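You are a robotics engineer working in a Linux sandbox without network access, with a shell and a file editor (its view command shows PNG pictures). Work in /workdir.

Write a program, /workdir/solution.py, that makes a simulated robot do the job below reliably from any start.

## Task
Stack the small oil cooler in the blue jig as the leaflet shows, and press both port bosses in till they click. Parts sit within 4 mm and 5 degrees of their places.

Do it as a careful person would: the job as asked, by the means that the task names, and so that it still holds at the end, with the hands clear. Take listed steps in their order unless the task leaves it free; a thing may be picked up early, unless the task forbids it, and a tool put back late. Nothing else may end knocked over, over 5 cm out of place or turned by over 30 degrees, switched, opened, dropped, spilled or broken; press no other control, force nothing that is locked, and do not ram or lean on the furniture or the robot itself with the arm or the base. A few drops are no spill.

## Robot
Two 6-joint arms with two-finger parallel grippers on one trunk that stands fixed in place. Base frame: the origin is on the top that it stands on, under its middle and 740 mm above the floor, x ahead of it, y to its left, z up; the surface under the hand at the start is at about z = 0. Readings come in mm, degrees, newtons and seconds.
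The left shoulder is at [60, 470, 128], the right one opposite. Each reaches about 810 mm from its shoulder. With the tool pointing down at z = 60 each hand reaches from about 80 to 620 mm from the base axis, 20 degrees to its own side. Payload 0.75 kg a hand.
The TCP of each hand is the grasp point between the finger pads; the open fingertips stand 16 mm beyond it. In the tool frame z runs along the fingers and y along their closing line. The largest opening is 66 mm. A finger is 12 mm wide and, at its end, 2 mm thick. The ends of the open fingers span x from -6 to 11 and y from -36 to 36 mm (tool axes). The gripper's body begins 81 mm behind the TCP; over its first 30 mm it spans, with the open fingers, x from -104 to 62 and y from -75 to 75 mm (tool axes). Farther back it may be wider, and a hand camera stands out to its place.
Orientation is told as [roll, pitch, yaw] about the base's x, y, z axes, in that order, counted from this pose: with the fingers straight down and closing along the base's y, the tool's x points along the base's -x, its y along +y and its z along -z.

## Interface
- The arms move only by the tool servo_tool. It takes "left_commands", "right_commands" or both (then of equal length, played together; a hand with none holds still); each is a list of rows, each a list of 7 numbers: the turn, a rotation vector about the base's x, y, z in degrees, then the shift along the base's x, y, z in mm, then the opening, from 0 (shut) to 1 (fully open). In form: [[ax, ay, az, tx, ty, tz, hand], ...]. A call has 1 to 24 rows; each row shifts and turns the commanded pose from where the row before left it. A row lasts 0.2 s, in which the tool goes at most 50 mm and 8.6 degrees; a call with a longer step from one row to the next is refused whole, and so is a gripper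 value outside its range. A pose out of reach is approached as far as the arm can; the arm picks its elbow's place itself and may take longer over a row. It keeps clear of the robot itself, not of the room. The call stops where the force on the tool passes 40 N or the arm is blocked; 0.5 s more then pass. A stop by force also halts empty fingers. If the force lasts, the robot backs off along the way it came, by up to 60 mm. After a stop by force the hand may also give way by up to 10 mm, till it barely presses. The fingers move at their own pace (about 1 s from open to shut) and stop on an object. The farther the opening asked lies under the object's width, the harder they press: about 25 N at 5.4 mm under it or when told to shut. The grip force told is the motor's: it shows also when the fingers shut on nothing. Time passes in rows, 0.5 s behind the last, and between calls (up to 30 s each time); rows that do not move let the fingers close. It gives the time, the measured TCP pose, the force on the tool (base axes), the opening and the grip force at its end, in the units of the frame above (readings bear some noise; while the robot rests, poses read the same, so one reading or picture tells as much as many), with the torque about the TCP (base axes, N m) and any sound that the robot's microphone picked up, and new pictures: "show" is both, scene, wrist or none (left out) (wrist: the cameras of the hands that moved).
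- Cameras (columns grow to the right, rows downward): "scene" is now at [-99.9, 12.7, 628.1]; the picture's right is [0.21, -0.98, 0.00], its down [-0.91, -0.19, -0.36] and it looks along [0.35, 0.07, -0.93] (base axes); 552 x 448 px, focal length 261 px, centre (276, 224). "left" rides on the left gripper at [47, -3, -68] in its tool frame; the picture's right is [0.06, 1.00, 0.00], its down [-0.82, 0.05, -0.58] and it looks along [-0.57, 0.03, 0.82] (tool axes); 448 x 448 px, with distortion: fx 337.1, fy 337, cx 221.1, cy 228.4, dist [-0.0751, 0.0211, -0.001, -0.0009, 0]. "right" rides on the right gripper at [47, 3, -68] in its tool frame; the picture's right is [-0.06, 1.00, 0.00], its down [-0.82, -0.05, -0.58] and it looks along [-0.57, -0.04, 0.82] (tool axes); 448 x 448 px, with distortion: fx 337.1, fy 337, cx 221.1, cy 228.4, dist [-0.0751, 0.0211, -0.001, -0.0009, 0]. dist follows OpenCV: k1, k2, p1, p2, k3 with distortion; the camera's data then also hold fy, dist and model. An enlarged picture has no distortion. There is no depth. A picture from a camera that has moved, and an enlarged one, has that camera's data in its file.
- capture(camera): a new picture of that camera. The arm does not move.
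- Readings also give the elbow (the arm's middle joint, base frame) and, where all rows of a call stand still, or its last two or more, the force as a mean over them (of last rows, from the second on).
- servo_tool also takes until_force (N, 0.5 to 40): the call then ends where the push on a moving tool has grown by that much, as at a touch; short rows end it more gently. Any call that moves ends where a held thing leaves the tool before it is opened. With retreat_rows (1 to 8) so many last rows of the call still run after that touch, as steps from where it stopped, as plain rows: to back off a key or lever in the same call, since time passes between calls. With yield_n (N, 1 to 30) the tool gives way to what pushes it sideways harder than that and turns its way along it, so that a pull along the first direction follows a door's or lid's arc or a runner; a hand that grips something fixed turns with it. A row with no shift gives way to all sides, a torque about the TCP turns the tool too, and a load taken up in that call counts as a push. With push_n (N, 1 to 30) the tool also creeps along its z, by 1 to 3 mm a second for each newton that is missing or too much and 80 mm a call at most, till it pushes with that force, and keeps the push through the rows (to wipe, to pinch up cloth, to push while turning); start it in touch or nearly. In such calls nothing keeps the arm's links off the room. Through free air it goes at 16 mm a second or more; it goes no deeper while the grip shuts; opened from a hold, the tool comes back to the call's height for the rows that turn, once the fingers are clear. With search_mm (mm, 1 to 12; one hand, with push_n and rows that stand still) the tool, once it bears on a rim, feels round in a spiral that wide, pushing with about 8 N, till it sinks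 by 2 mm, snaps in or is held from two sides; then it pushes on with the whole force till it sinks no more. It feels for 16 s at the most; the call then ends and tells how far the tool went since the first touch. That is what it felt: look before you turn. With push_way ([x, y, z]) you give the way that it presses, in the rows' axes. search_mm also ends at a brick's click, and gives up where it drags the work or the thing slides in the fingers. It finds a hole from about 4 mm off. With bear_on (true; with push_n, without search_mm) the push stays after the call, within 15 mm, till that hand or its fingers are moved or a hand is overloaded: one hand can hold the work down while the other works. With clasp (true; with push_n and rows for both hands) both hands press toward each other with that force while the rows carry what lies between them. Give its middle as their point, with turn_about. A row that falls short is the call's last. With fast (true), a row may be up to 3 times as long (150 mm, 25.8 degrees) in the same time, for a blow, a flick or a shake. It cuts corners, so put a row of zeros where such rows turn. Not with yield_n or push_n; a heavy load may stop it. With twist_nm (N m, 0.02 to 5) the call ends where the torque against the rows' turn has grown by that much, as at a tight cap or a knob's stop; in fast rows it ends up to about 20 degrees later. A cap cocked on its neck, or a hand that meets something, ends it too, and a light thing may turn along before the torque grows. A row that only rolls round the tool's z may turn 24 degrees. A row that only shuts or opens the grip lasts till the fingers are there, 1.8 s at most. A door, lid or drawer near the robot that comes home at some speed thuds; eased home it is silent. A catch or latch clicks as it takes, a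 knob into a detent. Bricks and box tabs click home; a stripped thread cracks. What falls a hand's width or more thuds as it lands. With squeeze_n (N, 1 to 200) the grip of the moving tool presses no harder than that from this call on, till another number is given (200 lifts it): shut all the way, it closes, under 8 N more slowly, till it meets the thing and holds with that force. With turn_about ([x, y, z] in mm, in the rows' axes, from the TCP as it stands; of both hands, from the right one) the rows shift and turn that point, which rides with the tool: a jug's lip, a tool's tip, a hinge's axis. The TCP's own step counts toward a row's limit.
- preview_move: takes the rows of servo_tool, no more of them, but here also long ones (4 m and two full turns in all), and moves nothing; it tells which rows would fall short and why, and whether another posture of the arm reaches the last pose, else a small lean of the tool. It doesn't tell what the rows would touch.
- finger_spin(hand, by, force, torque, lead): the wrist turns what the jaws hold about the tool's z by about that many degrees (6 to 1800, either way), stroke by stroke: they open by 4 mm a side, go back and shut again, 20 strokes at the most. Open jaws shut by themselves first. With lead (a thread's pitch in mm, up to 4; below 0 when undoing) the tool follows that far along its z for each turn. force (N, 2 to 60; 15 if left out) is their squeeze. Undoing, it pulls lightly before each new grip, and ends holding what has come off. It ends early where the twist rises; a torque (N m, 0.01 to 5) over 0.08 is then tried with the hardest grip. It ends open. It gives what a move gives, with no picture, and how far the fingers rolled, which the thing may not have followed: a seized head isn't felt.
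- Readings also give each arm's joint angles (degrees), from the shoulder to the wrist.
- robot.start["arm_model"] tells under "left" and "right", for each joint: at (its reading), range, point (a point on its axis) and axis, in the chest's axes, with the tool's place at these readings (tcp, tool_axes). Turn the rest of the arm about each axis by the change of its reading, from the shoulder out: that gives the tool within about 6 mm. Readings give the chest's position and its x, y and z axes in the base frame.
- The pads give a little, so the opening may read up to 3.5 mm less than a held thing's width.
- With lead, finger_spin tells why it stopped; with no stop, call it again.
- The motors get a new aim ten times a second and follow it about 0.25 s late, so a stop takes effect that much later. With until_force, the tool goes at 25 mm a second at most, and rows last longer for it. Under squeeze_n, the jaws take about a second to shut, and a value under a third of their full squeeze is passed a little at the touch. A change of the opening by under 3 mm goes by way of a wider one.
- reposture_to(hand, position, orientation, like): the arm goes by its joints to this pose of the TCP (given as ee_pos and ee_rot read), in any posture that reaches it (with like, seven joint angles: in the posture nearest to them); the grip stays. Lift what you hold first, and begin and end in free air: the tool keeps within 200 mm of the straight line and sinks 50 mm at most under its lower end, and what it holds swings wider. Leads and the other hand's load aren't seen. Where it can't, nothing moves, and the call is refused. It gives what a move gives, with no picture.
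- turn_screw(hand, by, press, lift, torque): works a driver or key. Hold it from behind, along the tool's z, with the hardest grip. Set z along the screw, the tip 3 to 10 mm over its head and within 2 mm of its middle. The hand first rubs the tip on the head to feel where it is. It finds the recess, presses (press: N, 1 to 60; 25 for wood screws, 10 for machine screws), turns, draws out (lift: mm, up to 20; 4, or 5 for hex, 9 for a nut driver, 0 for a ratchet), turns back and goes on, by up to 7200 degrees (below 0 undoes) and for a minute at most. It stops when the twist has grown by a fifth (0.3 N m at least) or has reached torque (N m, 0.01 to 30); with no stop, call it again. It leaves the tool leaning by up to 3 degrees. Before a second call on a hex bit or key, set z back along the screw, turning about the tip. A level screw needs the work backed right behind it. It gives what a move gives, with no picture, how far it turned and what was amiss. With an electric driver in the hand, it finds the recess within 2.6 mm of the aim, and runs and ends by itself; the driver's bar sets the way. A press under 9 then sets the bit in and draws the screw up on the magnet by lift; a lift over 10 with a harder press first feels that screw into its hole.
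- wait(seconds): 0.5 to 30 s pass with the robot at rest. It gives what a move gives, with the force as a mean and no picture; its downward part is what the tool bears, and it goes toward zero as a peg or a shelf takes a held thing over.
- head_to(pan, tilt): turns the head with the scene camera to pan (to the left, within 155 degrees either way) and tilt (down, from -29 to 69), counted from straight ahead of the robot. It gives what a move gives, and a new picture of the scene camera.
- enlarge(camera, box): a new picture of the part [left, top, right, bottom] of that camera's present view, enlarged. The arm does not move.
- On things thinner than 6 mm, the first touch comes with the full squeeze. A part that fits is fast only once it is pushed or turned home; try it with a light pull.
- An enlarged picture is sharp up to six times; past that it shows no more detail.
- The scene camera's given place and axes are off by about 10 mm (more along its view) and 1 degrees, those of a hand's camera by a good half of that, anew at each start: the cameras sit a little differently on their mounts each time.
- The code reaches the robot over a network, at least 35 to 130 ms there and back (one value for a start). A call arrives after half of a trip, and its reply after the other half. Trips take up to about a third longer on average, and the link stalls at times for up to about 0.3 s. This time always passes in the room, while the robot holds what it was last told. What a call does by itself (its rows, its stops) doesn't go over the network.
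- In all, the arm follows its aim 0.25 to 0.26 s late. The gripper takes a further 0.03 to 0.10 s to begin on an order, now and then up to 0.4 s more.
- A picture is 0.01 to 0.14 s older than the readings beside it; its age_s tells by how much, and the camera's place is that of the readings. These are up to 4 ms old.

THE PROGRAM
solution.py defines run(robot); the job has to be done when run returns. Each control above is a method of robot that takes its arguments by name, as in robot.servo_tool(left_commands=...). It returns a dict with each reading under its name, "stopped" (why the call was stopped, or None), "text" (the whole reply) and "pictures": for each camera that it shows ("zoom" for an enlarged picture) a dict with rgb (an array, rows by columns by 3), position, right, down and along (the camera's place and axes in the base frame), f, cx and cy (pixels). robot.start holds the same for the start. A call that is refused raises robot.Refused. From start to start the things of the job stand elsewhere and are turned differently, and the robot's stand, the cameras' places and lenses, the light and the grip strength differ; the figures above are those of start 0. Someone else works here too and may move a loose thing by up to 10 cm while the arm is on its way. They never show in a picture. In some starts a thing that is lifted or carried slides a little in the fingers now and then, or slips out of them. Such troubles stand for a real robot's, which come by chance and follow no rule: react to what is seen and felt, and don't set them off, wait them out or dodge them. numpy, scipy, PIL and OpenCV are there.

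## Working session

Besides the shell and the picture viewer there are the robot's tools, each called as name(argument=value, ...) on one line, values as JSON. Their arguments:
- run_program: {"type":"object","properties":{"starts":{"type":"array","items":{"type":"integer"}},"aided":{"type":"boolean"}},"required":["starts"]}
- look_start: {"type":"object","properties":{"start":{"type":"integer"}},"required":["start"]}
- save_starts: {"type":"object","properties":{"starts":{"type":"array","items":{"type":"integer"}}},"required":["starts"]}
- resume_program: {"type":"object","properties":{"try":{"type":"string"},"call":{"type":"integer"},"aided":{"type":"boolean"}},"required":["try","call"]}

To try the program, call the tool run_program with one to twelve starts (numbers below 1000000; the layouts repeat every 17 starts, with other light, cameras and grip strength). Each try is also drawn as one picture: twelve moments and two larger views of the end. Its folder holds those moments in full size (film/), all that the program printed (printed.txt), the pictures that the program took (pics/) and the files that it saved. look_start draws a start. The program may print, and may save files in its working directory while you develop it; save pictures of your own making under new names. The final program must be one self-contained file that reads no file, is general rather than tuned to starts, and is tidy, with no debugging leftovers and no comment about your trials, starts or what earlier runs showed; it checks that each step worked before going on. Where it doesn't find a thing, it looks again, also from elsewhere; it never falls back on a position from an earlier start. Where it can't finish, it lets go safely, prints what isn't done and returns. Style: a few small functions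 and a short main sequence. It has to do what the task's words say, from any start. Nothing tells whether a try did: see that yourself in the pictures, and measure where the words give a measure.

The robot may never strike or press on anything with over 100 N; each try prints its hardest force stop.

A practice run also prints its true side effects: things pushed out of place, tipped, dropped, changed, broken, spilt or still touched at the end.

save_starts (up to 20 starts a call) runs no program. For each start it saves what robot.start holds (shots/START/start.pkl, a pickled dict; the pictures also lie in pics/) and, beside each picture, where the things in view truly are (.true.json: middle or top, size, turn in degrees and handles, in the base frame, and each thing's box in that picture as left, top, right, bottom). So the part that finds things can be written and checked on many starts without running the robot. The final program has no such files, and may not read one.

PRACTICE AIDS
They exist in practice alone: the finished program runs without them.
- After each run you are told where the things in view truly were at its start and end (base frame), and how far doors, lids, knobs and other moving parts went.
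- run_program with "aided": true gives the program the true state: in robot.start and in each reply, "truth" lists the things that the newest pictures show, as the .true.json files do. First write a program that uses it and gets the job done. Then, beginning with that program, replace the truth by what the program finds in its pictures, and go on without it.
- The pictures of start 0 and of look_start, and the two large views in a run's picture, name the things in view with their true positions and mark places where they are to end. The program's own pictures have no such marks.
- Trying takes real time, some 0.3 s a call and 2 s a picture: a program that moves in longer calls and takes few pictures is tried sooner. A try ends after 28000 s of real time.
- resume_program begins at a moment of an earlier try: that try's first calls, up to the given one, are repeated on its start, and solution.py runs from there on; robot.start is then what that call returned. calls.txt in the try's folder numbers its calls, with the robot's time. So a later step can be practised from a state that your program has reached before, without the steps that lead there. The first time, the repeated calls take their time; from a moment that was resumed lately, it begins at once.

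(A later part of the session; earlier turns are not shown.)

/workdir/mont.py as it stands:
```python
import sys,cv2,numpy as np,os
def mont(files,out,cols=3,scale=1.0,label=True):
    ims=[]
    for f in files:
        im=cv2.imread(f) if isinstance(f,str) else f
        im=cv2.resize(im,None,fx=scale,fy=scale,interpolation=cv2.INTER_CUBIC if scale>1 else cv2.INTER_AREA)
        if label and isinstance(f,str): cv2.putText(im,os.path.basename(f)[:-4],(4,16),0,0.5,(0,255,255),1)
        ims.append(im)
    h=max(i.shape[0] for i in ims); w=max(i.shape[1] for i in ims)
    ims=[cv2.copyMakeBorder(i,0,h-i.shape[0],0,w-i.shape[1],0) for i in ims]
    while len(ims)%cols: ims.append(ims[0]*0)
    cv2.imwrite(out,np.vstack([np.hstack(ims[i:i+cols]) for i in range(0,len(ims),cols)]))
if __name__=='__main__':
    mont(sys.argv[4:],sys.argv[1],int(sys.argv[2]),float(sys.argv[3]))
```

```bash
cd /workdir; cat fits.py; awk '/== fin strip/{c++} c>=1' runs/036_start42/log.txt | head -60 | cut -c1-160; grep -n '== \|trouble' runs/036_start42/log.txt | cut -c1-120
```

```text
import sys
from dev import *
globals().update(load('a_geom','b_vision'))
from mont import mont
def getfit(run,n):
    d=pickle.load(open(glob.glob(f'runs/{run}*/fits/{n:03d}.pkl')[0] if '/' not in run else f'{run}/fits/{n:03d}.pkl','rb'))
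    v=View(dict(rgb=cv2.imdecode(d['png'],1),f=d['focal'][0],fy=d['focal'][1],cx=d['centre'][0]+.5,cy=d['centre'][1]+.5,dist=d['dist']),d['camera']); d['view']=v; d['solids']=list(np.float64(d['solids'])); return d
def show(d,s=1.0,m=None,edges=None,raw=False):
    m=d['m'] if m is None else m; v=d['view']; e=d['edges'] if edges is None else edges
    im=draw(v,moved(m,e)[:0 if raw else None],d['solids']+[x@inv(m) for x in d['own']],s)
    return im
if __name__=='__main__':
    raw='raw' in sys.argv; a=[x for x in sys.argv[1:] if x!='raw']; run='runs/'+a[0]; cols=int(a[1]); s=float(a[2]); ims=[]
    for n in a[3:]:
        if ':' in n: run,n=n.split(':'); run='runs/'+run
        for k in range(int(n.split('-')[0]),int(n.split('-')[-1])+1):
            d=getfit(run,k); im=show(d,s,raw=raw); cv2.putText(im,f"{k} {d['who']} {d['share']:.2f}",(4,16),0,.5,(0,255,255),1); ims.append(im)
    mont(ims,'tmp/a.png',cols)
342 == fin strip 7 right -10.0 [ 0.  0. 73.] 0 0 151.99999999999997
348   fit111 visit 0.91 [-1.7  0.8 -1.8 -0.2  0.3  0.1] 
348   fit112 fit_group 0.86 [ 0.1  0.  -0.3  0.1 -0.2  0. ] [0.2 0.3 0.7 0.4 0.4 0.2]
352   fit113 fit_group 0.88 [ 0.5  0.6  0.5 -0.  -0.1  0. ] [0.2 0.3 0.8 0.4 0.6 0.5]
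355 gripped t 530.9 gap 34.7 F [-2.9, -3.0, 0.0] fix [ 3.7  2.7 -1.7] [-1.7  0.8  4.9] 
356 lifted t 533.9 gap 34.7 F [0.8, -0.8, 0.4] fix [ 3.7  2.7 -1.7] [-1.7  0.8  4.9] 
357   fit114 see_held 0.79 [-0.   0.3  0.2  0.2 -0.2 -0.1] [0.4 0.3 1.  0.5 0.7 0.7]
360 over t 543.0 gap 34.7 F [-2.4, -8.5, -5.6] err [ 1.2  2.2 -0.4  1.6 -1.6 -0.4] fix [ 1.2  2.7 -3.2] [-1.9  0.7  4.8] 
361   fit115 see_held 0.91 [ 0.1  0.  -0.1  0.   0.   0. ] [0.3 0.2 0.6 0.4 0.6 0.5]
367   fit116 see_held 0.89 [-0.2  0.1  0.   0.4  0.7  0. ] [0.2 0.2 0.7 0.4 0.5 0.5]
367   fit117 fit_group 0.65 [ 0.7 -0.7  0.4 -0.2  0.1  0. ] [0.3 0.5 0.5 0.3 0.2 0.3]
367 first t 548.9 gap 34.7 F [3.0, 10.0, 3.7] err [ 0.9  1.   1.7  0.6 -2.3  0.1] fix [ 0.8  3.7 -3.5] [-2.2  0.8  4.7] 
370   fit118 see_held 0.89 [-0.2  0.2 -0.1  0.7  1.   0.1] [0.3 0.2 0.8 0.4 0.5 0.4]
370   fit119 fit_group 0.64 [-0.8 -0.2  0.2  0.  -0.3  0.1] [0.3 0.4 0.4 0.2 0.2 0.2]
370 hover t 551.9 gap 34.7 F [1.4, 4.5, 1.2] err [ 1.6  1.4  0.2  0.7  0.2 -0.5] fix [ 0.9  1.3 -4.1] [-2.1  0.4  4.8] 
376   fit120 see_held 0.9 [ 0.   0.  -0.2  0.5  0.6  0.1] [0.3 0.2 0.8 0.4 0.5 0.4]
376   fit121 fit_group 0.63 [ 0.7 -0.1 -0.3  0.   0.2  0. ] [0.3 0.4 0.5 0.2 0.2 0.2]
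376 hover t 557.4 gap 34.7 F [-0.3, -2.0, -1.7] err [-0.7  0.8  1.2  0.5 -0.1  0.1] fix [ 1.   2.8 -3.6] [-2.1  0.6  4.8] 
377 lowered 80 t 560.1 gap 34.7 F [-0.5, -2.2, 6.0] err [-3.4  0.6 93.7  0.5  2.  -0.1] fix [ 1.   2.8 -3.6] [-2.1  0.6  4.8] 
380   fit122 see_held 0.91 [ 0.  -0.1 -0.1  0.4  0.3  0.1] [0.2 0.2 0.7 0.4 0.5 0.4]
380   fit123 fit_group 0.64 [ 0.3 -0.1 -0.4 -0.1  0.2 -0.1] [0.4 0.5 0.6 0.3 0.2 0.3]
380 first t 561.9 gap 34.7 F [0.9, 3.0, 1.3] err [-2.6  1.7  0.7  0.6  0.  -0.1] fix [ 0.9  4.3 -2.9] [-2.2  0.8  4.7] 
384   fit124 see_held 0.9 [ 0.1 -0.  -0.3  0.3  0.1  0.1] [0.2 0.2 0.8 0.4 0.5 0.4]
384   fit125 fit_group 0.65 [-0.   0.1 -0.2  0.   0.  -0. ] [0.3 0.3 0.4 0.2 0.2 0.2]
384 hover t 566.1 gap 34.7 F [0.2, 0.3, -0.2] err [-0.   0.4 -0.8  0.2  0.1  0.2] fix [ 0.9  4.6 -2.7] [-2.2  0.9  4.7] 
385 lowered 80 t 568.9 gap 34.7 F [0.3, 5.1, 9.0] err [-2.5  0.2 94.1  0.5  2.   0.1] fix [ 0.9  4.6 -2.7] [-2.2  0.9  4.7] 
388   fit126 see_held 0.9 [ 0.1 -0.  -0.3  0.2  0.   0. ] [0.2 0.2 0.7 0.4 0.5 0.4]
388   fit127 fit_group 0.65 [ 0.3  0.   0.3  0.  -0.   0. ] [0.4 0.5 0.5 0.3 0.2 0.3]
388 first t 570.7 gap 34.7 F [0.5, -0.8, 0.0] err [-0.2  0.6 -0.6  0.2 -0.  -0. ] fix [ 0.9  4.7 -3. ] [-2.2  0.9  4.8] 
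391   fit128 see_held 0.9 [ 0.   0.  -0.1  0.2 -0.   0.1] [0.2 0.2 0.7 0.4 0.5 0.4]
391   fit129 fit_group 0.65 [-0.2  0.   0.  -0.  -0.   0. ] [0.3 0.3 0.4 0.2 0.2 0.2]
391 hover t 573.4 gap 34.7 F [0.8, 1.7, -0.3] err [ 0.1  0.4 -0.4  0.3  0.2  0.3] fix [ 0.7  4.3 -3.1] [-2.3  0.8  4.8] 
392 lowered 80 t 576.1 gap 34.7 F [-0.7, -0.7, 3.4] err [-1.8  0.3 93.3  0.4  1.7 -0. ] fix [ 0.7  4.3 -3.1] [-2.3  0.8  4.8] 
395   fit130 see_held 0.9 [ 0.  -0.  -0.1  0.1 -0.1  0. ] [0.2 0.2 0.7 0.4 0.5 0.4]
395   fit131 fit_group 0.65 [-0.8 -0.1  0.6  0.1 -0.5  0.1] [0.3 0.5 0.6 0.3 0.2 0.3]
395 first t 577.9 gap 34.7 F [-0.5, 1.6, 1.0] err [ 0.9  0.4  0.6  0.   0.4 -0.1] fix [ 1.1  1.1 -4.2] [-2.1  0.3  4.9] 
400   fit132 see_held 0.9 [ 0.  -0.  -0.   0.1 -0.1  0. ] [0.2 0.2 0.8 0.4 0.5 0.4]
400   fit133 fit_group 0.66 [-0.1 -0.1  0.   0.  -0.  -0. ] [0.3 0.3 0.4 0.2 0.2 0.2]
400 hover t 583.5 gap 34.7 F [-1.6, -4.9, -3.7] err [ 0.8 -0.5  1.3  0.   0.   0. ] fix [ 1.4  0.9 -4.3] [-2.   0.3  4.9] 
401 lowered 80 t 586.3 gap 34.7 F [-0.2, -0.7, 4.6] err [-1.4 -0.6 92.9  0.3  1.8  0.1] fix [ 1.4  0.9 -4.3] [-2.   0.3  4.9] 
404   fit134 see_held 0.9 [ 0.1  0.  -0.1  0.1 -0.1  0. ] [0.2 0.2 0.7 0.4 0.5 0.4]
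404   fit135 fit_group 0.66 [ 1.2  0.3 -0.8 -0.1  0.5 -0.2] [0.3 0.5 0.6 0.3 0.2 0.3]
404 first t 588.1 gap 34.7 F [0.9, 1.6, 1.6] err [-1.7  0.   2.3  0.1 -0.1  0.3] fix [ 0.9  4.6 -2.9] [-2.2  0.8  4.7] 
408   fit136 see_held 0.9 [ 0.  -0.   0.   0.  -0.2  0. ] [0.2 0.2 0.7 0.4 0.5 0.4]
408   fit137 fit_group 0.67 [-0.  -0.1 -0.1 -0.   0.   0. ] [0.3 0.3 0.4 0.2 0.2 0.2]
408 hover t 592.5 gap 34.7 F [-1.4, -3.2, -2.6] err [ 0.3 -0.4 -0.3  0.2 -0.1 -0.1] fix [ 0.9  4.7 -2.8] [-2.2  0.9  4.7] 
409 lowered 80 t 595.2 gap 34.7 F [-2.0, -5.2, -0.3] err [-0.1  0.6 93.3  0.4  1.4 -0.2] fix [ 0.9  4.7 -2.8] [-2.2  0.9  4.7] 
412   fit138 see_held 0.91 [ 0.  -0.  -0.   0.  -0.1  0. ] [0.3 0.2 0.8 0.4 0.5 0.4]
412   fit139 fit_group 0.66 [-0.5 -0.1  0.4  0.1 -0.3 -0. ] [0.3 0.5 0.5 0.3 0.2 0.3]
412 first t 597.0 gap 34.7 F [0.1, -1.1, -0.5] err [ 1.4  0.9  0.7  0.1  0.1 -0.3] fix [ 1.2  2.9 -3.5] [-2.1  0.6  4.7] 
416   fit140 see_held 0.9 [ 0.   0.  -0.1 -0.  -0.2  0. ] [0.2 0.2 0.7 0.4 0.5 0.4]
416   fit141 fit_group 0.66 [ 0.4 -0.1 -0.3 -0.1  0.1  0.1] [0.3 0.3 0.4 0.2 0.2 0.2]
416 hover t 601.2 gap 34.7 F [-0.7, 2.3, 1.0] err [-0.4 -0.3  0.5 -0.1  0.1  0.1] fix [ 1.1  3.9 -3.1] [-2.2  0.7  4.8] 
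417 lowered 80 t 603.9 gap 34.7 F [1.3, 2.5, 7.2] err [-1.7  0.  93.   0.5  1.7  0.1] fix [ 1.1  3.9 -3.1] [-2.2  0.7  4.8] 
420   fit142 see_held 0.9 [ 0.1  0.  -0.1 -0.  -0.1  0. ] [0.2 0.2 0.7 0.4 0.5 0.4]
420   fit143 fit_group 0.66 [-0.6  0.   0.2 -0.  -0.1 -0. ] [0.3 0.5 0.5 0.3 0.2 0.3]
420 first t 605.7 gap 34.7 F [-1.7, -2.3, -1.2] err [ 1.4 -1.2 -0.9 -0.2 -0.3 -0. ] fix [ 0.9  3.  -3.3] [-2.2  0.7  4.8] 
425   fit144 see_held 0.91 [ 0.   0.  -0.1 -0.  -0.3  0. ] [0.2 0.2 0.7 0.4 0.5 0.4]
425   fit145 fit_group 0.67 [ 0.4  0.2 -0.3  0.   0.1 -0. ] [0.3 0.3 0.4 0.2 0.2 0.2]
425 hover t 611.2 gap 34.7 F [-1.0, -0.3, -2.5] err [ 1.6 -0.5 -0.3 -0.2 -1.2  0.1] fix [ 0.9  4.  -2.9] [-2.2  0.8  4.7] 
16:32 == aside left boss 1 -20 [ 0.  0. 17.] 0 [ 81.4 -30.7   0.    0.    0.  -20. ] [ 55. 125.   0.   0.   0.   0.]
33:68 == lower tank left 0.0 [ 0.  0. 17.] 0 0 42.0
56:101 == tube 1 left 10.0 [ 0.  0. 76.] 0 0 57.99999999999999
80:133 == tube 2 left 10.0 [ 0.  0. 76.] 0 0 151.99999999999997
100:163 == tube 3 left 10.0 [ 0.  0. 76.] 0 0 151.99999999999997
121:193 == tube 4 left 0.0 [ 0.  0. 76.] 0 0 151.99999999999997
143:222 == tube 5 left 0.0 [ 0.  0. 76.] 0 0 151.99999999999997
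165:250 == tube 6 left 0.0 [ 0.  0. 76.] 0 0 151.99999999999997
185:282 == side plate 1 left 20.0 [ 0.  0. 76.] 0 0 151.99999999999997
205:313 == side plate 2 left 0.0 [ 0.  0. 76.] 0 0 151.99999999999997
227:342 == fin strip 7 right -10.0 [ 0.  0. 73.] 0 0 151.99999999999997
353:520 !! trouble the fin strip 7 does not go in
387:560 == fin strip 1 right -10.0 [ 0.  0. 73.] 0 0 151.99999999999997
410:603 == fin strip 2 right 10.0 [ 0.  0. 73.] 0 180 151.99999999999997
432:648 == fin strip 3 right 10.0 [ 0.  0. 73.] 0 180 151.99999999999997
451:679 == fin strip 4 right 10.0 [ 0.  0. 73.] 0 180 151.99999999999997
470:708 == fin strip 5 right 0.0 [ 0.  0. 73.] 0 180 151.99999999999997
492:743 == fin strip 6 right 0.0 [ 0.  0. 73.] 0 180 151.99999999999997
511:773 == fin strip 7 right 0.0 [ 0.  0. 73.] 0 180 151.99999999999997
537:813 == header plate right 0.0 [0. 0. 9.] 0 180 151.99999999999997
562:849 == upper tank right 0.0 [ 0.  0. 18.] 0 0 151.99999999999997
587:882 == boss 1 right 10.0 [ 0.  0. 17.] 0 340 178.0005499756325
588:882 !! trouble the right hand gets no view of the boss 1
593:893 == boss 1 left 10.0 [ 0.  0. 17.] 0 220 178.0005499756325
612:927 == boss 2 left 0.0 [ 0.  0. 17.] 0 200 196.00054997563245
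```

```bash
cd /workdir; python3 fits.py 036_start42 2 2 124 125 128 129 && cp tmp/a.png tmp/b.png; python3 fits.py 036_start42 2 2 124 125 raw
```

```text
(no output)
```

View /workdir/tmp/b.png

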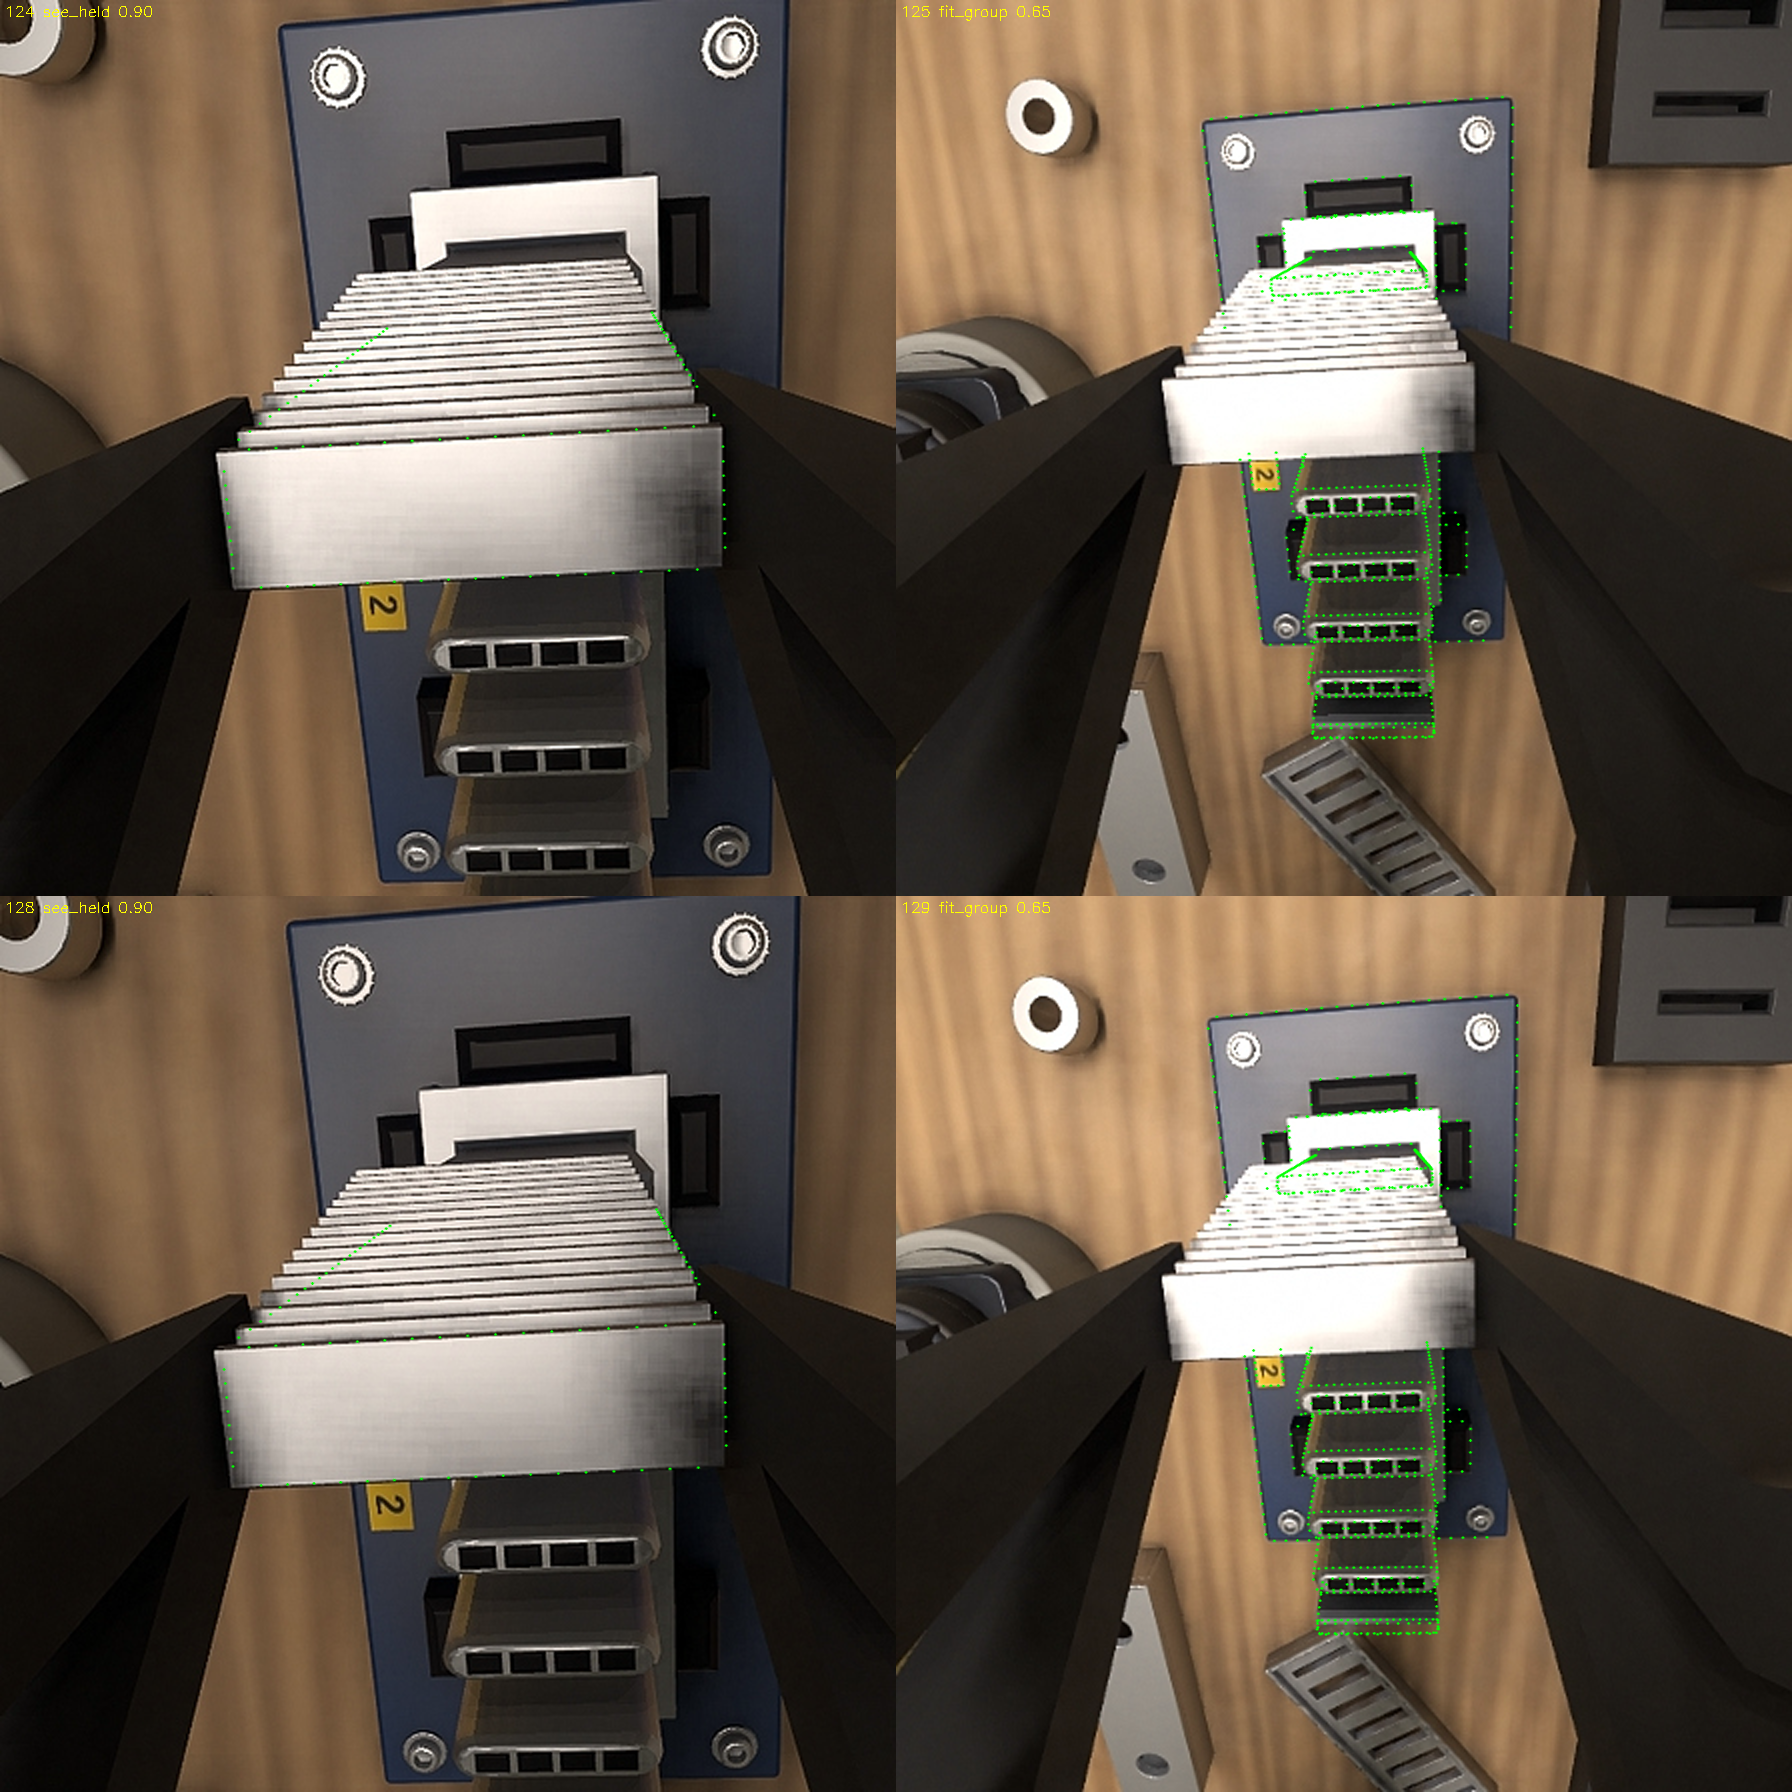

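View /workdir/tmp/a.png

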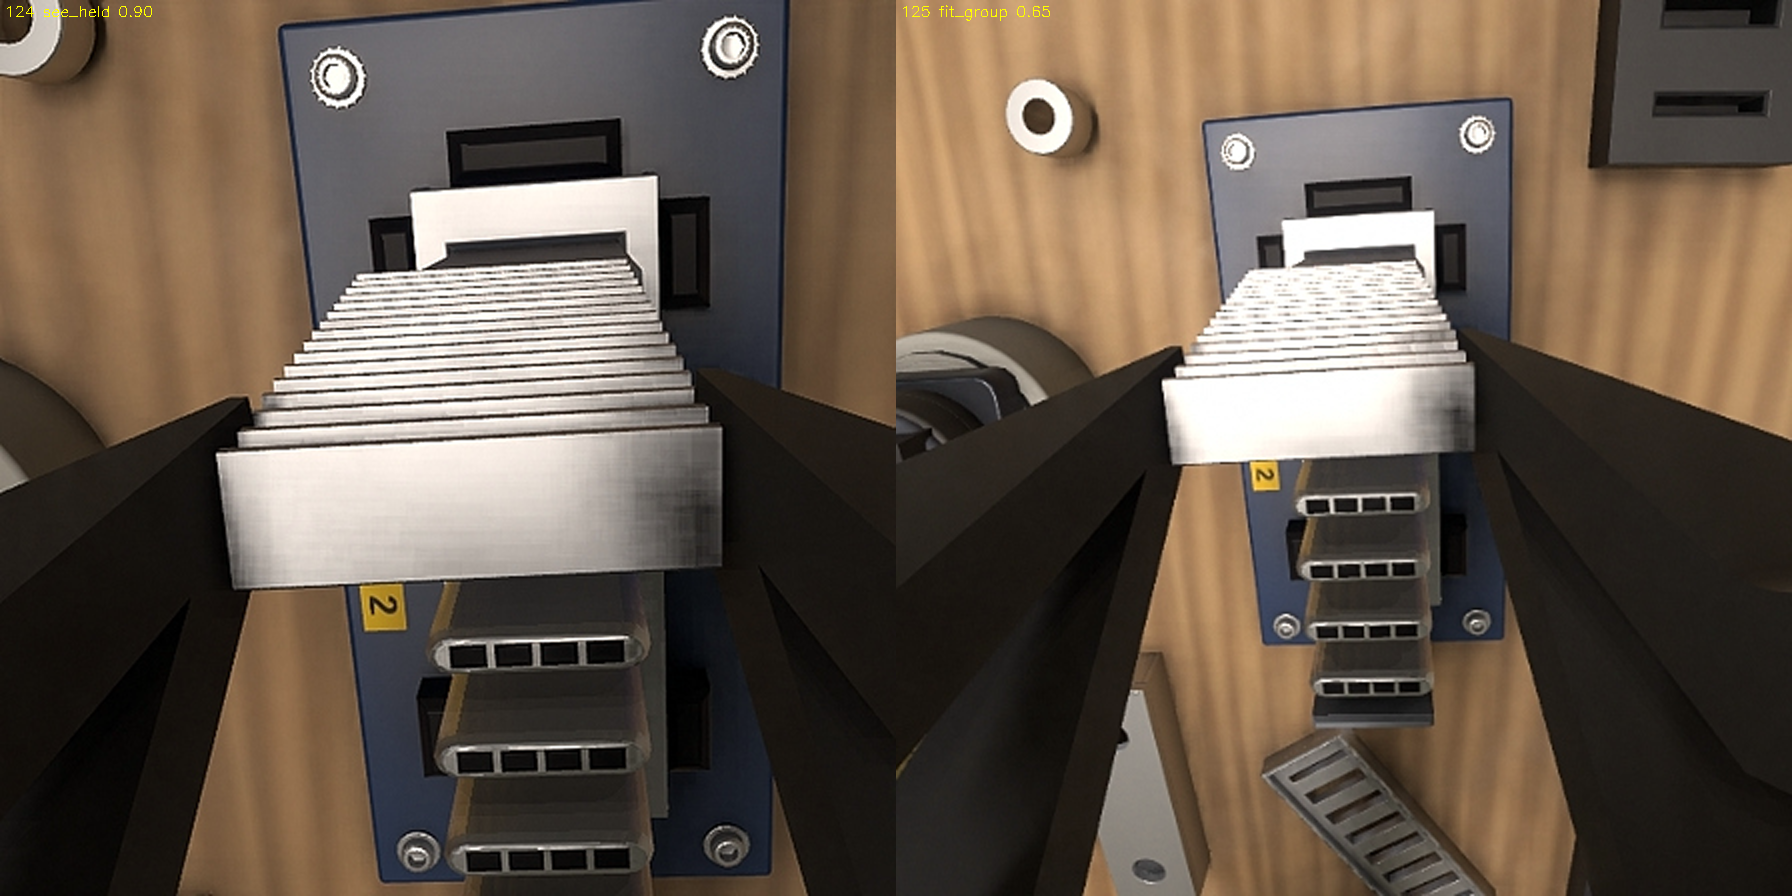

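```bash
cd /workdir; cat src/b_vision.py; cat dev.py; python3 fits.py 036_start42 2 2 113 114 115 116
```

```text
# ---------------------------------------------------------------- outlines and their fit to pictures

# What a picture does on crossing an edge outward, as a direction in Lab colour; ANY takes every contrast.
ANY, DARK, LIGHT = (0, 0, 0), (1, 0, 0), (-1, 0, 0)
GREY, YELLOW, BROWN = (0, 0.4, 1.6), (-0.4, 0, -0.9), (-0.4, -1, 0.3)
ALIKE = 12      # so many samples of an outline err alike


def line(a, b, out=(0, 0, 0), cue=ANY, step=3.0, trim=1.0):
    """Samples of an edge; each row holds a point, the tangent, the outward side and the colour cue."""
    a, b = np.array(a, float), np.array(b, float)
    length = np.linalg.norm(b - a)
    n = max(1, round((length - 2 * trim) / step))
    along = trim + (np.arange(n) + 0.5) / n * (length - 2 * trim)
    tangent = (b - a) / length
    return np.c_[a + along[:, None] * tangent, np.tile(np.r_[tangent, out, cue], (n, 1))]


def rectangle(x, y, z, length, width, cue=ANY, step=3.0, trim=1.0):
    a, b = length / 2, width / 2
    return np.vstack([line((x - a, y + s * b, z), (x + a, y + s * b, z), (0, s, 0), cue, step, trim) for s in (-1, 1)]
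                     + [line((x + s * a, y - b, z), (x + s * a, y + b, z), (s, 0, 0), cue, step, trim) for s in (-1, 1)])


def uprights(length, width, z0, z1, cue=ANY, step=3.0):
    return np.vstack([line((s * length / 2, t * width / 2, z0), (s * length / 2, t * width / 2, z1), (s, t, 0), cue, step)
                      for s in (-1, 1) for t in (-1, 1)])


def circle(x, y, z, radius, cue=ANY, n=24):
    a = np.arange(n) * 2 * np.pi / n
    out = np.c_[np.cos(a), np.sin(a), 0 * a]
    return np.c_[out * radius + (x, y, z), np.cross((0, 0, 1), out), out, np.tile(cue, (n, 1))]


def moved(m, edges):
    r = m[:3, :3].T
    return np.c_[apply(m, edges[:, :3]), edges[:, 3:6] @ r, edges[:, 6:9] @ r, edges[:, 9:]]


def block(m, length, width, z0, z1):
    """A box as six planes (n, d); inside, n.p + d is negative."""
    planes = np.array([[1, 0, 0, -length / 2], [-1, 0, 0, -length / 2], [0, 1, 0, -width / 2],
                       [0, -1, 0, -width / 2], [0, 0, 1, -z1], [0, 0, -1, z0]], float)
    return planes @ inv(m)


def hidden(points, eye, solids):
    """Which points lie behind one of the convex solids."""
    if not len(solids):
        return np.zeros(len(points), bool)
    planes = np.array(solids)
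    start = planes[..., :3] @ points.T + planes[..., 3:]
    rate = (planes[..., :3] @ eye + planes[..., 3])[..., None] - start
    t = -start / np.where(abs(rate) < 1e-9, 1e-9, rate)
    enter = np.where(rate < 0, t, 0).max(1).clip(0)
    leave = np.where(rate >= 0, t, 1).min(1).clip(None, 1)
    return (enter < leave).any(0)


class View:
    """A picture with its lens, its camera's pose and its colour gradients."""

    def __init__(self, picture, camera=None):
        self.rgb = picture["rgb"]
        self.camera = camera if camera is not None else frame(
            picture["position"], picture["right"], picture["down"], picture["along"])
        self.focal = np.array([picture["f"], picture.get("fy", picture["f"])])
        self.centre = np.array([picture["cx"], picture["cy"]]) - 0.5
        self.dist = np.array(picture.get("dist", np.zeros(5)), float)
        self.size = np.array(self.rgb.shape[1::-1])
        lab = cv2.cvtColor(self.rgb.astype("f4") / 255, cv2.COLOR_RGB2Lab)
        self.lab = lab * np.float32([2.0, 2.5, 2.5])
        smooth = cv2.GaussianBlur(self.lab, (0, 0), 0.8)
        self.slopes = [cv2.Scharr(smooth, cv2.CV_32F, *d, scale=1 / 32) for d in ((1, 0), (0, 1))]

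    def project(self, points):
        local = (points - self.camera[:3, 3]) @ self.camera[:3, :3]
        xy = (local[..., :2] / np.maximum(local[..., 2:], 1.0)).clip(-3, 3)
        if self.dist.any():
            k1, k2, p1, p2, k3 = self.dist
            x, y, r2 = xy[..., :1], xy[..., 1:], (xy ** 2).sum(-1, keepdims=True).clip(None, 1.5)
            xy = xy * (1 + r2 * (k1 + r2 * (k2 + r2 * k3))) + 2 * (p2 * x + p1 * y) * xy + r2 * (p2, p1)
        return xy * self.focal + self.centre

    def inside(self, pixels, margin=3):
        return ((pixels > margin) & (pixels < self.size - 1 - margin)).all(-1)

    def box(self, points):
        """The part of the picture, in its own proportions, that holds the points."""
        pixels = self.project(np.array(points, float))
        half = self.size / 2 * np.clip((np.ptp(pixels, axis=0) / self.size).max(), 1 / 6, 1)
        middle = np.clip((pixels.min(0) + pixels.max(0)) / 2, half, self.size - half)
        return [int(round(v)) for v in (*(middle - half), *(middle + half))]

    def scale(self, point):
        """Pixels per millimetre at a point."""
        return self.focal[0] / max((point - self.camera[:3, 3]) @ self.camera[:3, 2], 1.0)

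    def tint(self, points):
        """How far from grey the picture is at most of some points."""
        light, a, b = cv2.remap(self.lab, self.project(points).astype("f4")[None], None, cv2.INTER_LINEAR)[0].T
        return np.median(np.hypot(a, b) / (light + 32))

    def sight(self, edges, solids, margin=3):
        """The visible samples of the edges, their pixels and their outward normals in the picture."""
        pixels = self.project(edges[:, :3])
        keep = self.inside(pixels, margin)
        keep[keep] = ~hidden(edges[keep, :3], self.camera[:3, 3], solids)
        edges, pixels = edges[keep], pixels[keep]
        normal = unit(self.project(edges[:, :3] + 0.1 * edges[:, 3:6]) - pixels)[:, ::-1] * (1, -1)
        side = ((self.project(edges[:, :3] + 0.1 * edges[:, 6:9]) - pixels) * normal).sum(1)
        return edges, pixels, normal * np.where(side < 0, -1, 1)[:, None]

    def contrast(self, pixels, normal, cue):
        """How clearly (0 to 1) an edge of that direction and cue runs through each pixel; pixels is N x K x 2."""
        gx, gy = (cv2.remap(g, pixels.astype("f4"), None, cv2.INTER_LINEAR) for g in self.slopes)
        nx, ny = (normal[:, i, None, None].astype("f4") for i in (0, 1))
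        across, along = gx * nx + gy * ny, gy * nx - gx * ny
        size = np.sqrt(np.einsum("nkc,nkc->nk", across, across))
        cued = np.einsum("nkc,nc->nk", across, cue.astype("f4"))
        strength = np.where(cue.any(1)[:, None], cued, size) - 0.7 * np.sqrt(np.einsum("nkc,nkc->nk", along, along))
        strength = (strength - 0.7).clip(0)
        return strength / (strength + 6)

    def peaks(self, pixels, normal, cue, reach):
        """Offsets and clarities of the five clearest edges across each sample."""
        steps = np.arange(-int(reach) - 4, int(reach) + 5)
        c = self.contrast(pixels[:, None] + steps[:, None] * normal[:, None], normal, cue)
        left, mid, right = c[:, :-2], c[:, 1:-1], c[:, 2:]
        clarity = mid * ((mid > left) & (mid >= right))
        offset = steps[1:-1] + 0.5 * (right - left) / np.maximum(2 * mid - left - right, 1e-6)
        best = np.argsort(-clarity, 1)[:, :5]
        return np.take_along_axis(offset, best, 1).clip(-999, 999), np.take_along_axis(clarity, best, 1)


def matches(view, edges, solids, blur):
    """For the visible samples: their points, normals, offsets to the picture's edges, and weights."""
    edges, pixels, normal = view.sight(edges, solids)
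    if not len(edges):
        return None
    offset, clarity = view.peaks(pixels, normal, edges[:, 9:], 2.5 * blur)
    odds = clarity ** 2 * np.exp(-0.5 * (offset / blur) ** 2)
    total = odds.sum(1)
    return edges[:, :3], normal, (odds * offset).sum(1) / (total + 1e-9), total / (total + 0.04)


def refine(edges, guess, views, solids=(), own=(), spread=(5, 5, 5, 2, 2, 2), prior=None, blur=2.0):
    """Fits the pose of a model to the pictures' edges, first loosely (blur, mm), then tightly.

    spread is how far the pose may be from the prior, in the model's axes; own are the model's solids, which move
    with it. Gives the pose, the share of the visible outline that was found, and the pose's covariance.
    """
    prior = guess if prior is None else prior
    stiffness = np.linalg.inv(covariance(spread))
    for width in np.r_[np.geomspace(blur, 0.25, 7), 0.25, 0.25]:
        hessian, gradient, weights = stiffness.copy(), stiffness @ twist(inv(guess) @ prior), []
        placed, blocking = moved(guess, edges), list(solids) + [s @ inv(guess) for s in own]
        for view in views:
            sigma = max(0.9, width * view.scale(placed[:, :3].mean(0)))
            found = matches(view, placed, blocking, sigma)
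            if found is None:
                continue
            points, normal, offset, weight = found
            pixels = view.project(points)
            pull = np.stack([((view.project(points + 0.01 * axis) - pixels) * normal).sum(1) * 100
                             for axis in guess[:3, :3].T], 1)
            jacobian = np.c_[pull, np.cross(apply(inv(guess), points), pull) * DEG]
            weighted = jacobian.T * weight / (1.5 * sigma) ** 2
            hessian += weighted @ jacobian
            gradient += weighted @ offset
            weights.extend(weight)
        guess = guess @ pose(*np.linalg.solve(hessian, gradient))
    share = np.mean(weights) if len(weights) >= 8 else 0.0
    return guess, share, np.linalg.inv(stiffness + (hessian - stiffness) / ALIKE)


def covariance(spread):
    return spread if np.ndim(spread) == 2 else np.diag(np.square(np.array(spread, float)))


def fit(edges, guess, view, solids, own, spread):
    """Like refine, from as many starts as the spread calls for."""
    spread = covariance(spread)
    sizes, ways = np.linalg.eigh(spread[:3, :3])
    shifts = cloud(*[(0, -1.4 * s, 1.4 * s) if s > 2.4 else [0] for s in np.sqrt(sizes)]) @ ways.T
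    shifts = shifts[abs(shifts @ unit((guess[:3, 3] - view.camera[:3, 3]) @ guess[:3, :3])).argsort()][:13]
    turns = cloud(*[s * np.arange(-2, 3) if s > 4 else [0] for s in np.sqrt(np.diag(spread)[3:])])

    def worth(found):
        change = twist(inv(guess) @ found[0])
        return found[1] - 0.01 * change @ np.linalg.solve(spread, change)

    blur = np.sqrt(sizes[-1]).clip(1.2, 2.5)
    m, share, doubt = max((refine(edges, guess @ pose(*shift, *turn), [view], solids, own, spread, guess, blur)
                           for shift in shifts for turn in turns), key=worth)
    change = twist(inv(guess) @ m)
    return guess @ pose(*(change - (1 - 1 / ALIKE) * doubt @ np.linalg.solve(spread, change))), share, doubt


class Plan:
    """A level patch at height z as the views show it from above, for trying a model at every place in it."""

    def __init__(self, views, middle, half, z, cell, solids=()):
        self.z, self.cell, self.eye, self.maps, self.layers = z, cell, views[0].camera[:3, 3], {}, []
        self.half = np.int32(np.ceil(np.ones(2) * half / cell))
        self.middle = np.array(middle[:2], float)
        x, y = np.meshgrid(*(m + cell * np.arange(-h, h + 1) for m, h in zip(self.middle, self.half)), indexing="ij")
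        points = np.dstack([x, y, np.full_like(x, z)])
        free = ~hidden(points[::4, ::4].reshape(-1, 3), self.eye, solids).reshape(x[::4, ::4].shape)
        free = cv2.resize(cv2.erode(np.uint8(free), None), x.shape[::-1]) > 0
        for view in views:
            pixels = view.project(points).astype("f4")
            source = cv2.GaussianBlur(view.lab, (0, 0), max(0.4, 0.4 * cell * view.scale(np.r_[self.middle, z])))
            lab = cv2.remap(source, pixels, None, cv2.INTER_LINEAR, borderMode=cv2.BORDER_REPLICATE)
            slopes = [cv2.Scharr(lab, cv2.CV_32F, *d, scale=1 / 32) for d in ((0, 1), (1, 0))]
            self.layers.append((*slopes, view.inside(pixels) & free))

    def contrast(self, cue, sector):
        sector %= 16 if any(cue) else 8
        if (cue, sector) not in self.maps:
            c, s = np.float32(np.cos(sector * np.pi / 8)), np.float32(np.sin(sector * np.pi / 8))
            best = 0
            for gx, gy, seen in self.layers:
                across, along = gx * c + gy * s, gy * c - gx * s
                size = across @ np.float32(cue) if any(cue) else np.sqrt(np.einsum("ijc,ijc->ij", across, across))
                size = (size - 0.7 * np.sqrt(np.einsum("ijc,ijc->ij", along, along)) - 1).clip(0) * seen
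                best = np.maximum(best, size / (size + 6))
            self.maps[cue, sector] = cv2.GaussianBlur(cv2.dilate(best, None), (0, 0), 0.7)
        return self.maps[cue, sector]

    def search(self, edges, guess, span, turns, own=(), count=4, apart=8.0):
        """The best few (score, pose) within span of the guess, which stands at the patch's middle."""
        span = np.int32(np.ones(2) * span / self.cell)
        scores = np.zeros((len(turns), *(2 * span + 1)), "f4")
        for score, turn in zip(scores, turns):
            m = guess @ pose(rz=turn)
            placed = moved(m, edges)
            placed = placed[~hidden(placed[:, :3], self.eye, [s @ inv(m) for s in own])]
            flat, ahead, aside = (self.onto(placed[:, :3] + 0.1 * d) for d in (0, placed[:, 3:6], placed[:, 6:9]))
            normal = unit(ahead - flat)[:, ::-1] * (1, -1)
            normal *= np.where(((aside - flat) * normal).sum(1) < 0, -1, 1)[:, None]
            sectors = np.int32(np.round(np.arctan2(normal[:, 1], normal[:, 0]) * 8 / np.pi))
            corners = np.int32(np.round((flat - self.middle) / self.cell)) + self.half - span
            for (i, j), sector, cue in zip(corners, sectors, placed[:, 9:]):
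                if min(i, j) >= 0 and i <= 2 * (self.half - span)[0] and j <= 2 * (self.half - span)[1]:
                    score += self.contrast(tuple(cue), sector)[i:i + score.shape[0], j:j + score.shape[1]]
            score /= max(len(placed), 1)
        top, found, r = scores.max(0), [], int(apart / self.cell)
        for _ in range(count):
            i, j = np.unravel_index(top.argmax(), top.shape)
            shift = (np.array([i, j]) - span) * self.cell
            found.append((top[i, j], pose(*shift) @ guess @ pose(rz=turns[scores[:, i, j].argmax()])))
            top[max(0, i - r):i + r + 1, max(0, j - r):j + r + 1] = 0
        return found

    def onto(self, points):
        ray = points - self.eye
        return self.eye[:2] + ray[:, :2] * ((self.z - self.eye[2]) / np.minimum(ray[:, 2:], -1))
import json,glob,os,pickle,numpy as np,cv2
np.set_printoptions(precision=2,suppress=True,linewidth=200)
def loadpic(f):
    d=json.load(open(f[:-4]+'.json')); d['rgb']=cv2.imread(f)[:,:,::-1].copy(); d['file']=f; return d
def pics(run): return sorted(glob.glob(run+'/pics/*.png'))
def load(*names):
    g={}
    for n in names: exec(compile(open(f'/workdir/src/{n}.py').read(),f'/workdir/src/{n}.py','exec'),g)
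    return {k:v for k,v in g.items() if not k.startswith('__')}
def draw(view,edges,solids=(),s=2,col=(0,255,0),im=None):
    if im is None: im=cv2.resize(view.rgb[:,:,::-1],None,fx=s,fy=s,interpolation=cv2.INTER_CUBIC)
    e,p,n=view.sight(edges,solids)
    for u in p: cv2.circle(im,tuple(np.int32(((u+.5)*s-.5)*16)),12,col,-1,cv2.LINE_AA,4)
    return im
def rectify(view,m,z,hx,hy,s=6):
    X,Y=np.meshgrid(-hx+np.arange(2*hx*s)/s,hy-np.arange(2*hy*s)/s)
    P=np.stack([X,Y,X*0+z],-1)@m[:3,:3].T+m[:3,3]
    u=view.project(P).astype('f4'); im=cv2.remap(view.rgb[:,:,::-1],u,None,cv2.INTER_CUBIC)
    for k in range(-hx//10*10,hx,10):
        cv2.line(im,((k+hx)*s,0),((k+hx)*s,8),(0,255,0)); cv2.putText(im,str(k),((k+hx)*s-8,20),0,.35,(0,255,0))
    for k in range(-hy//10*10,hy,10):
        cv2.line(im,(0,(hy-k)*s),(8,(hy-k)*s),(0,255,0)); cv2.putText(im,str(k),(10,(hy-k)*s+4),0,.35,(0,255,0))
    return im
def pnp(view,P,U):
    K=np.array([[view.focal[0],0,view.centre[0]],[0,view.focal[1],view.centre[1]],[0,0,1]])
    ok,r,t=cv2.solvePnP(np.float64(P),np.float64(U),K,view.dist,flags=cv2.SOLVEPNP_SQPNP)
    m=np.eye(4); m[:3,:3]=cv2.Rodrigues(r)[0]; m[:3,3]=t.ravel(); return view.camera@m
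```

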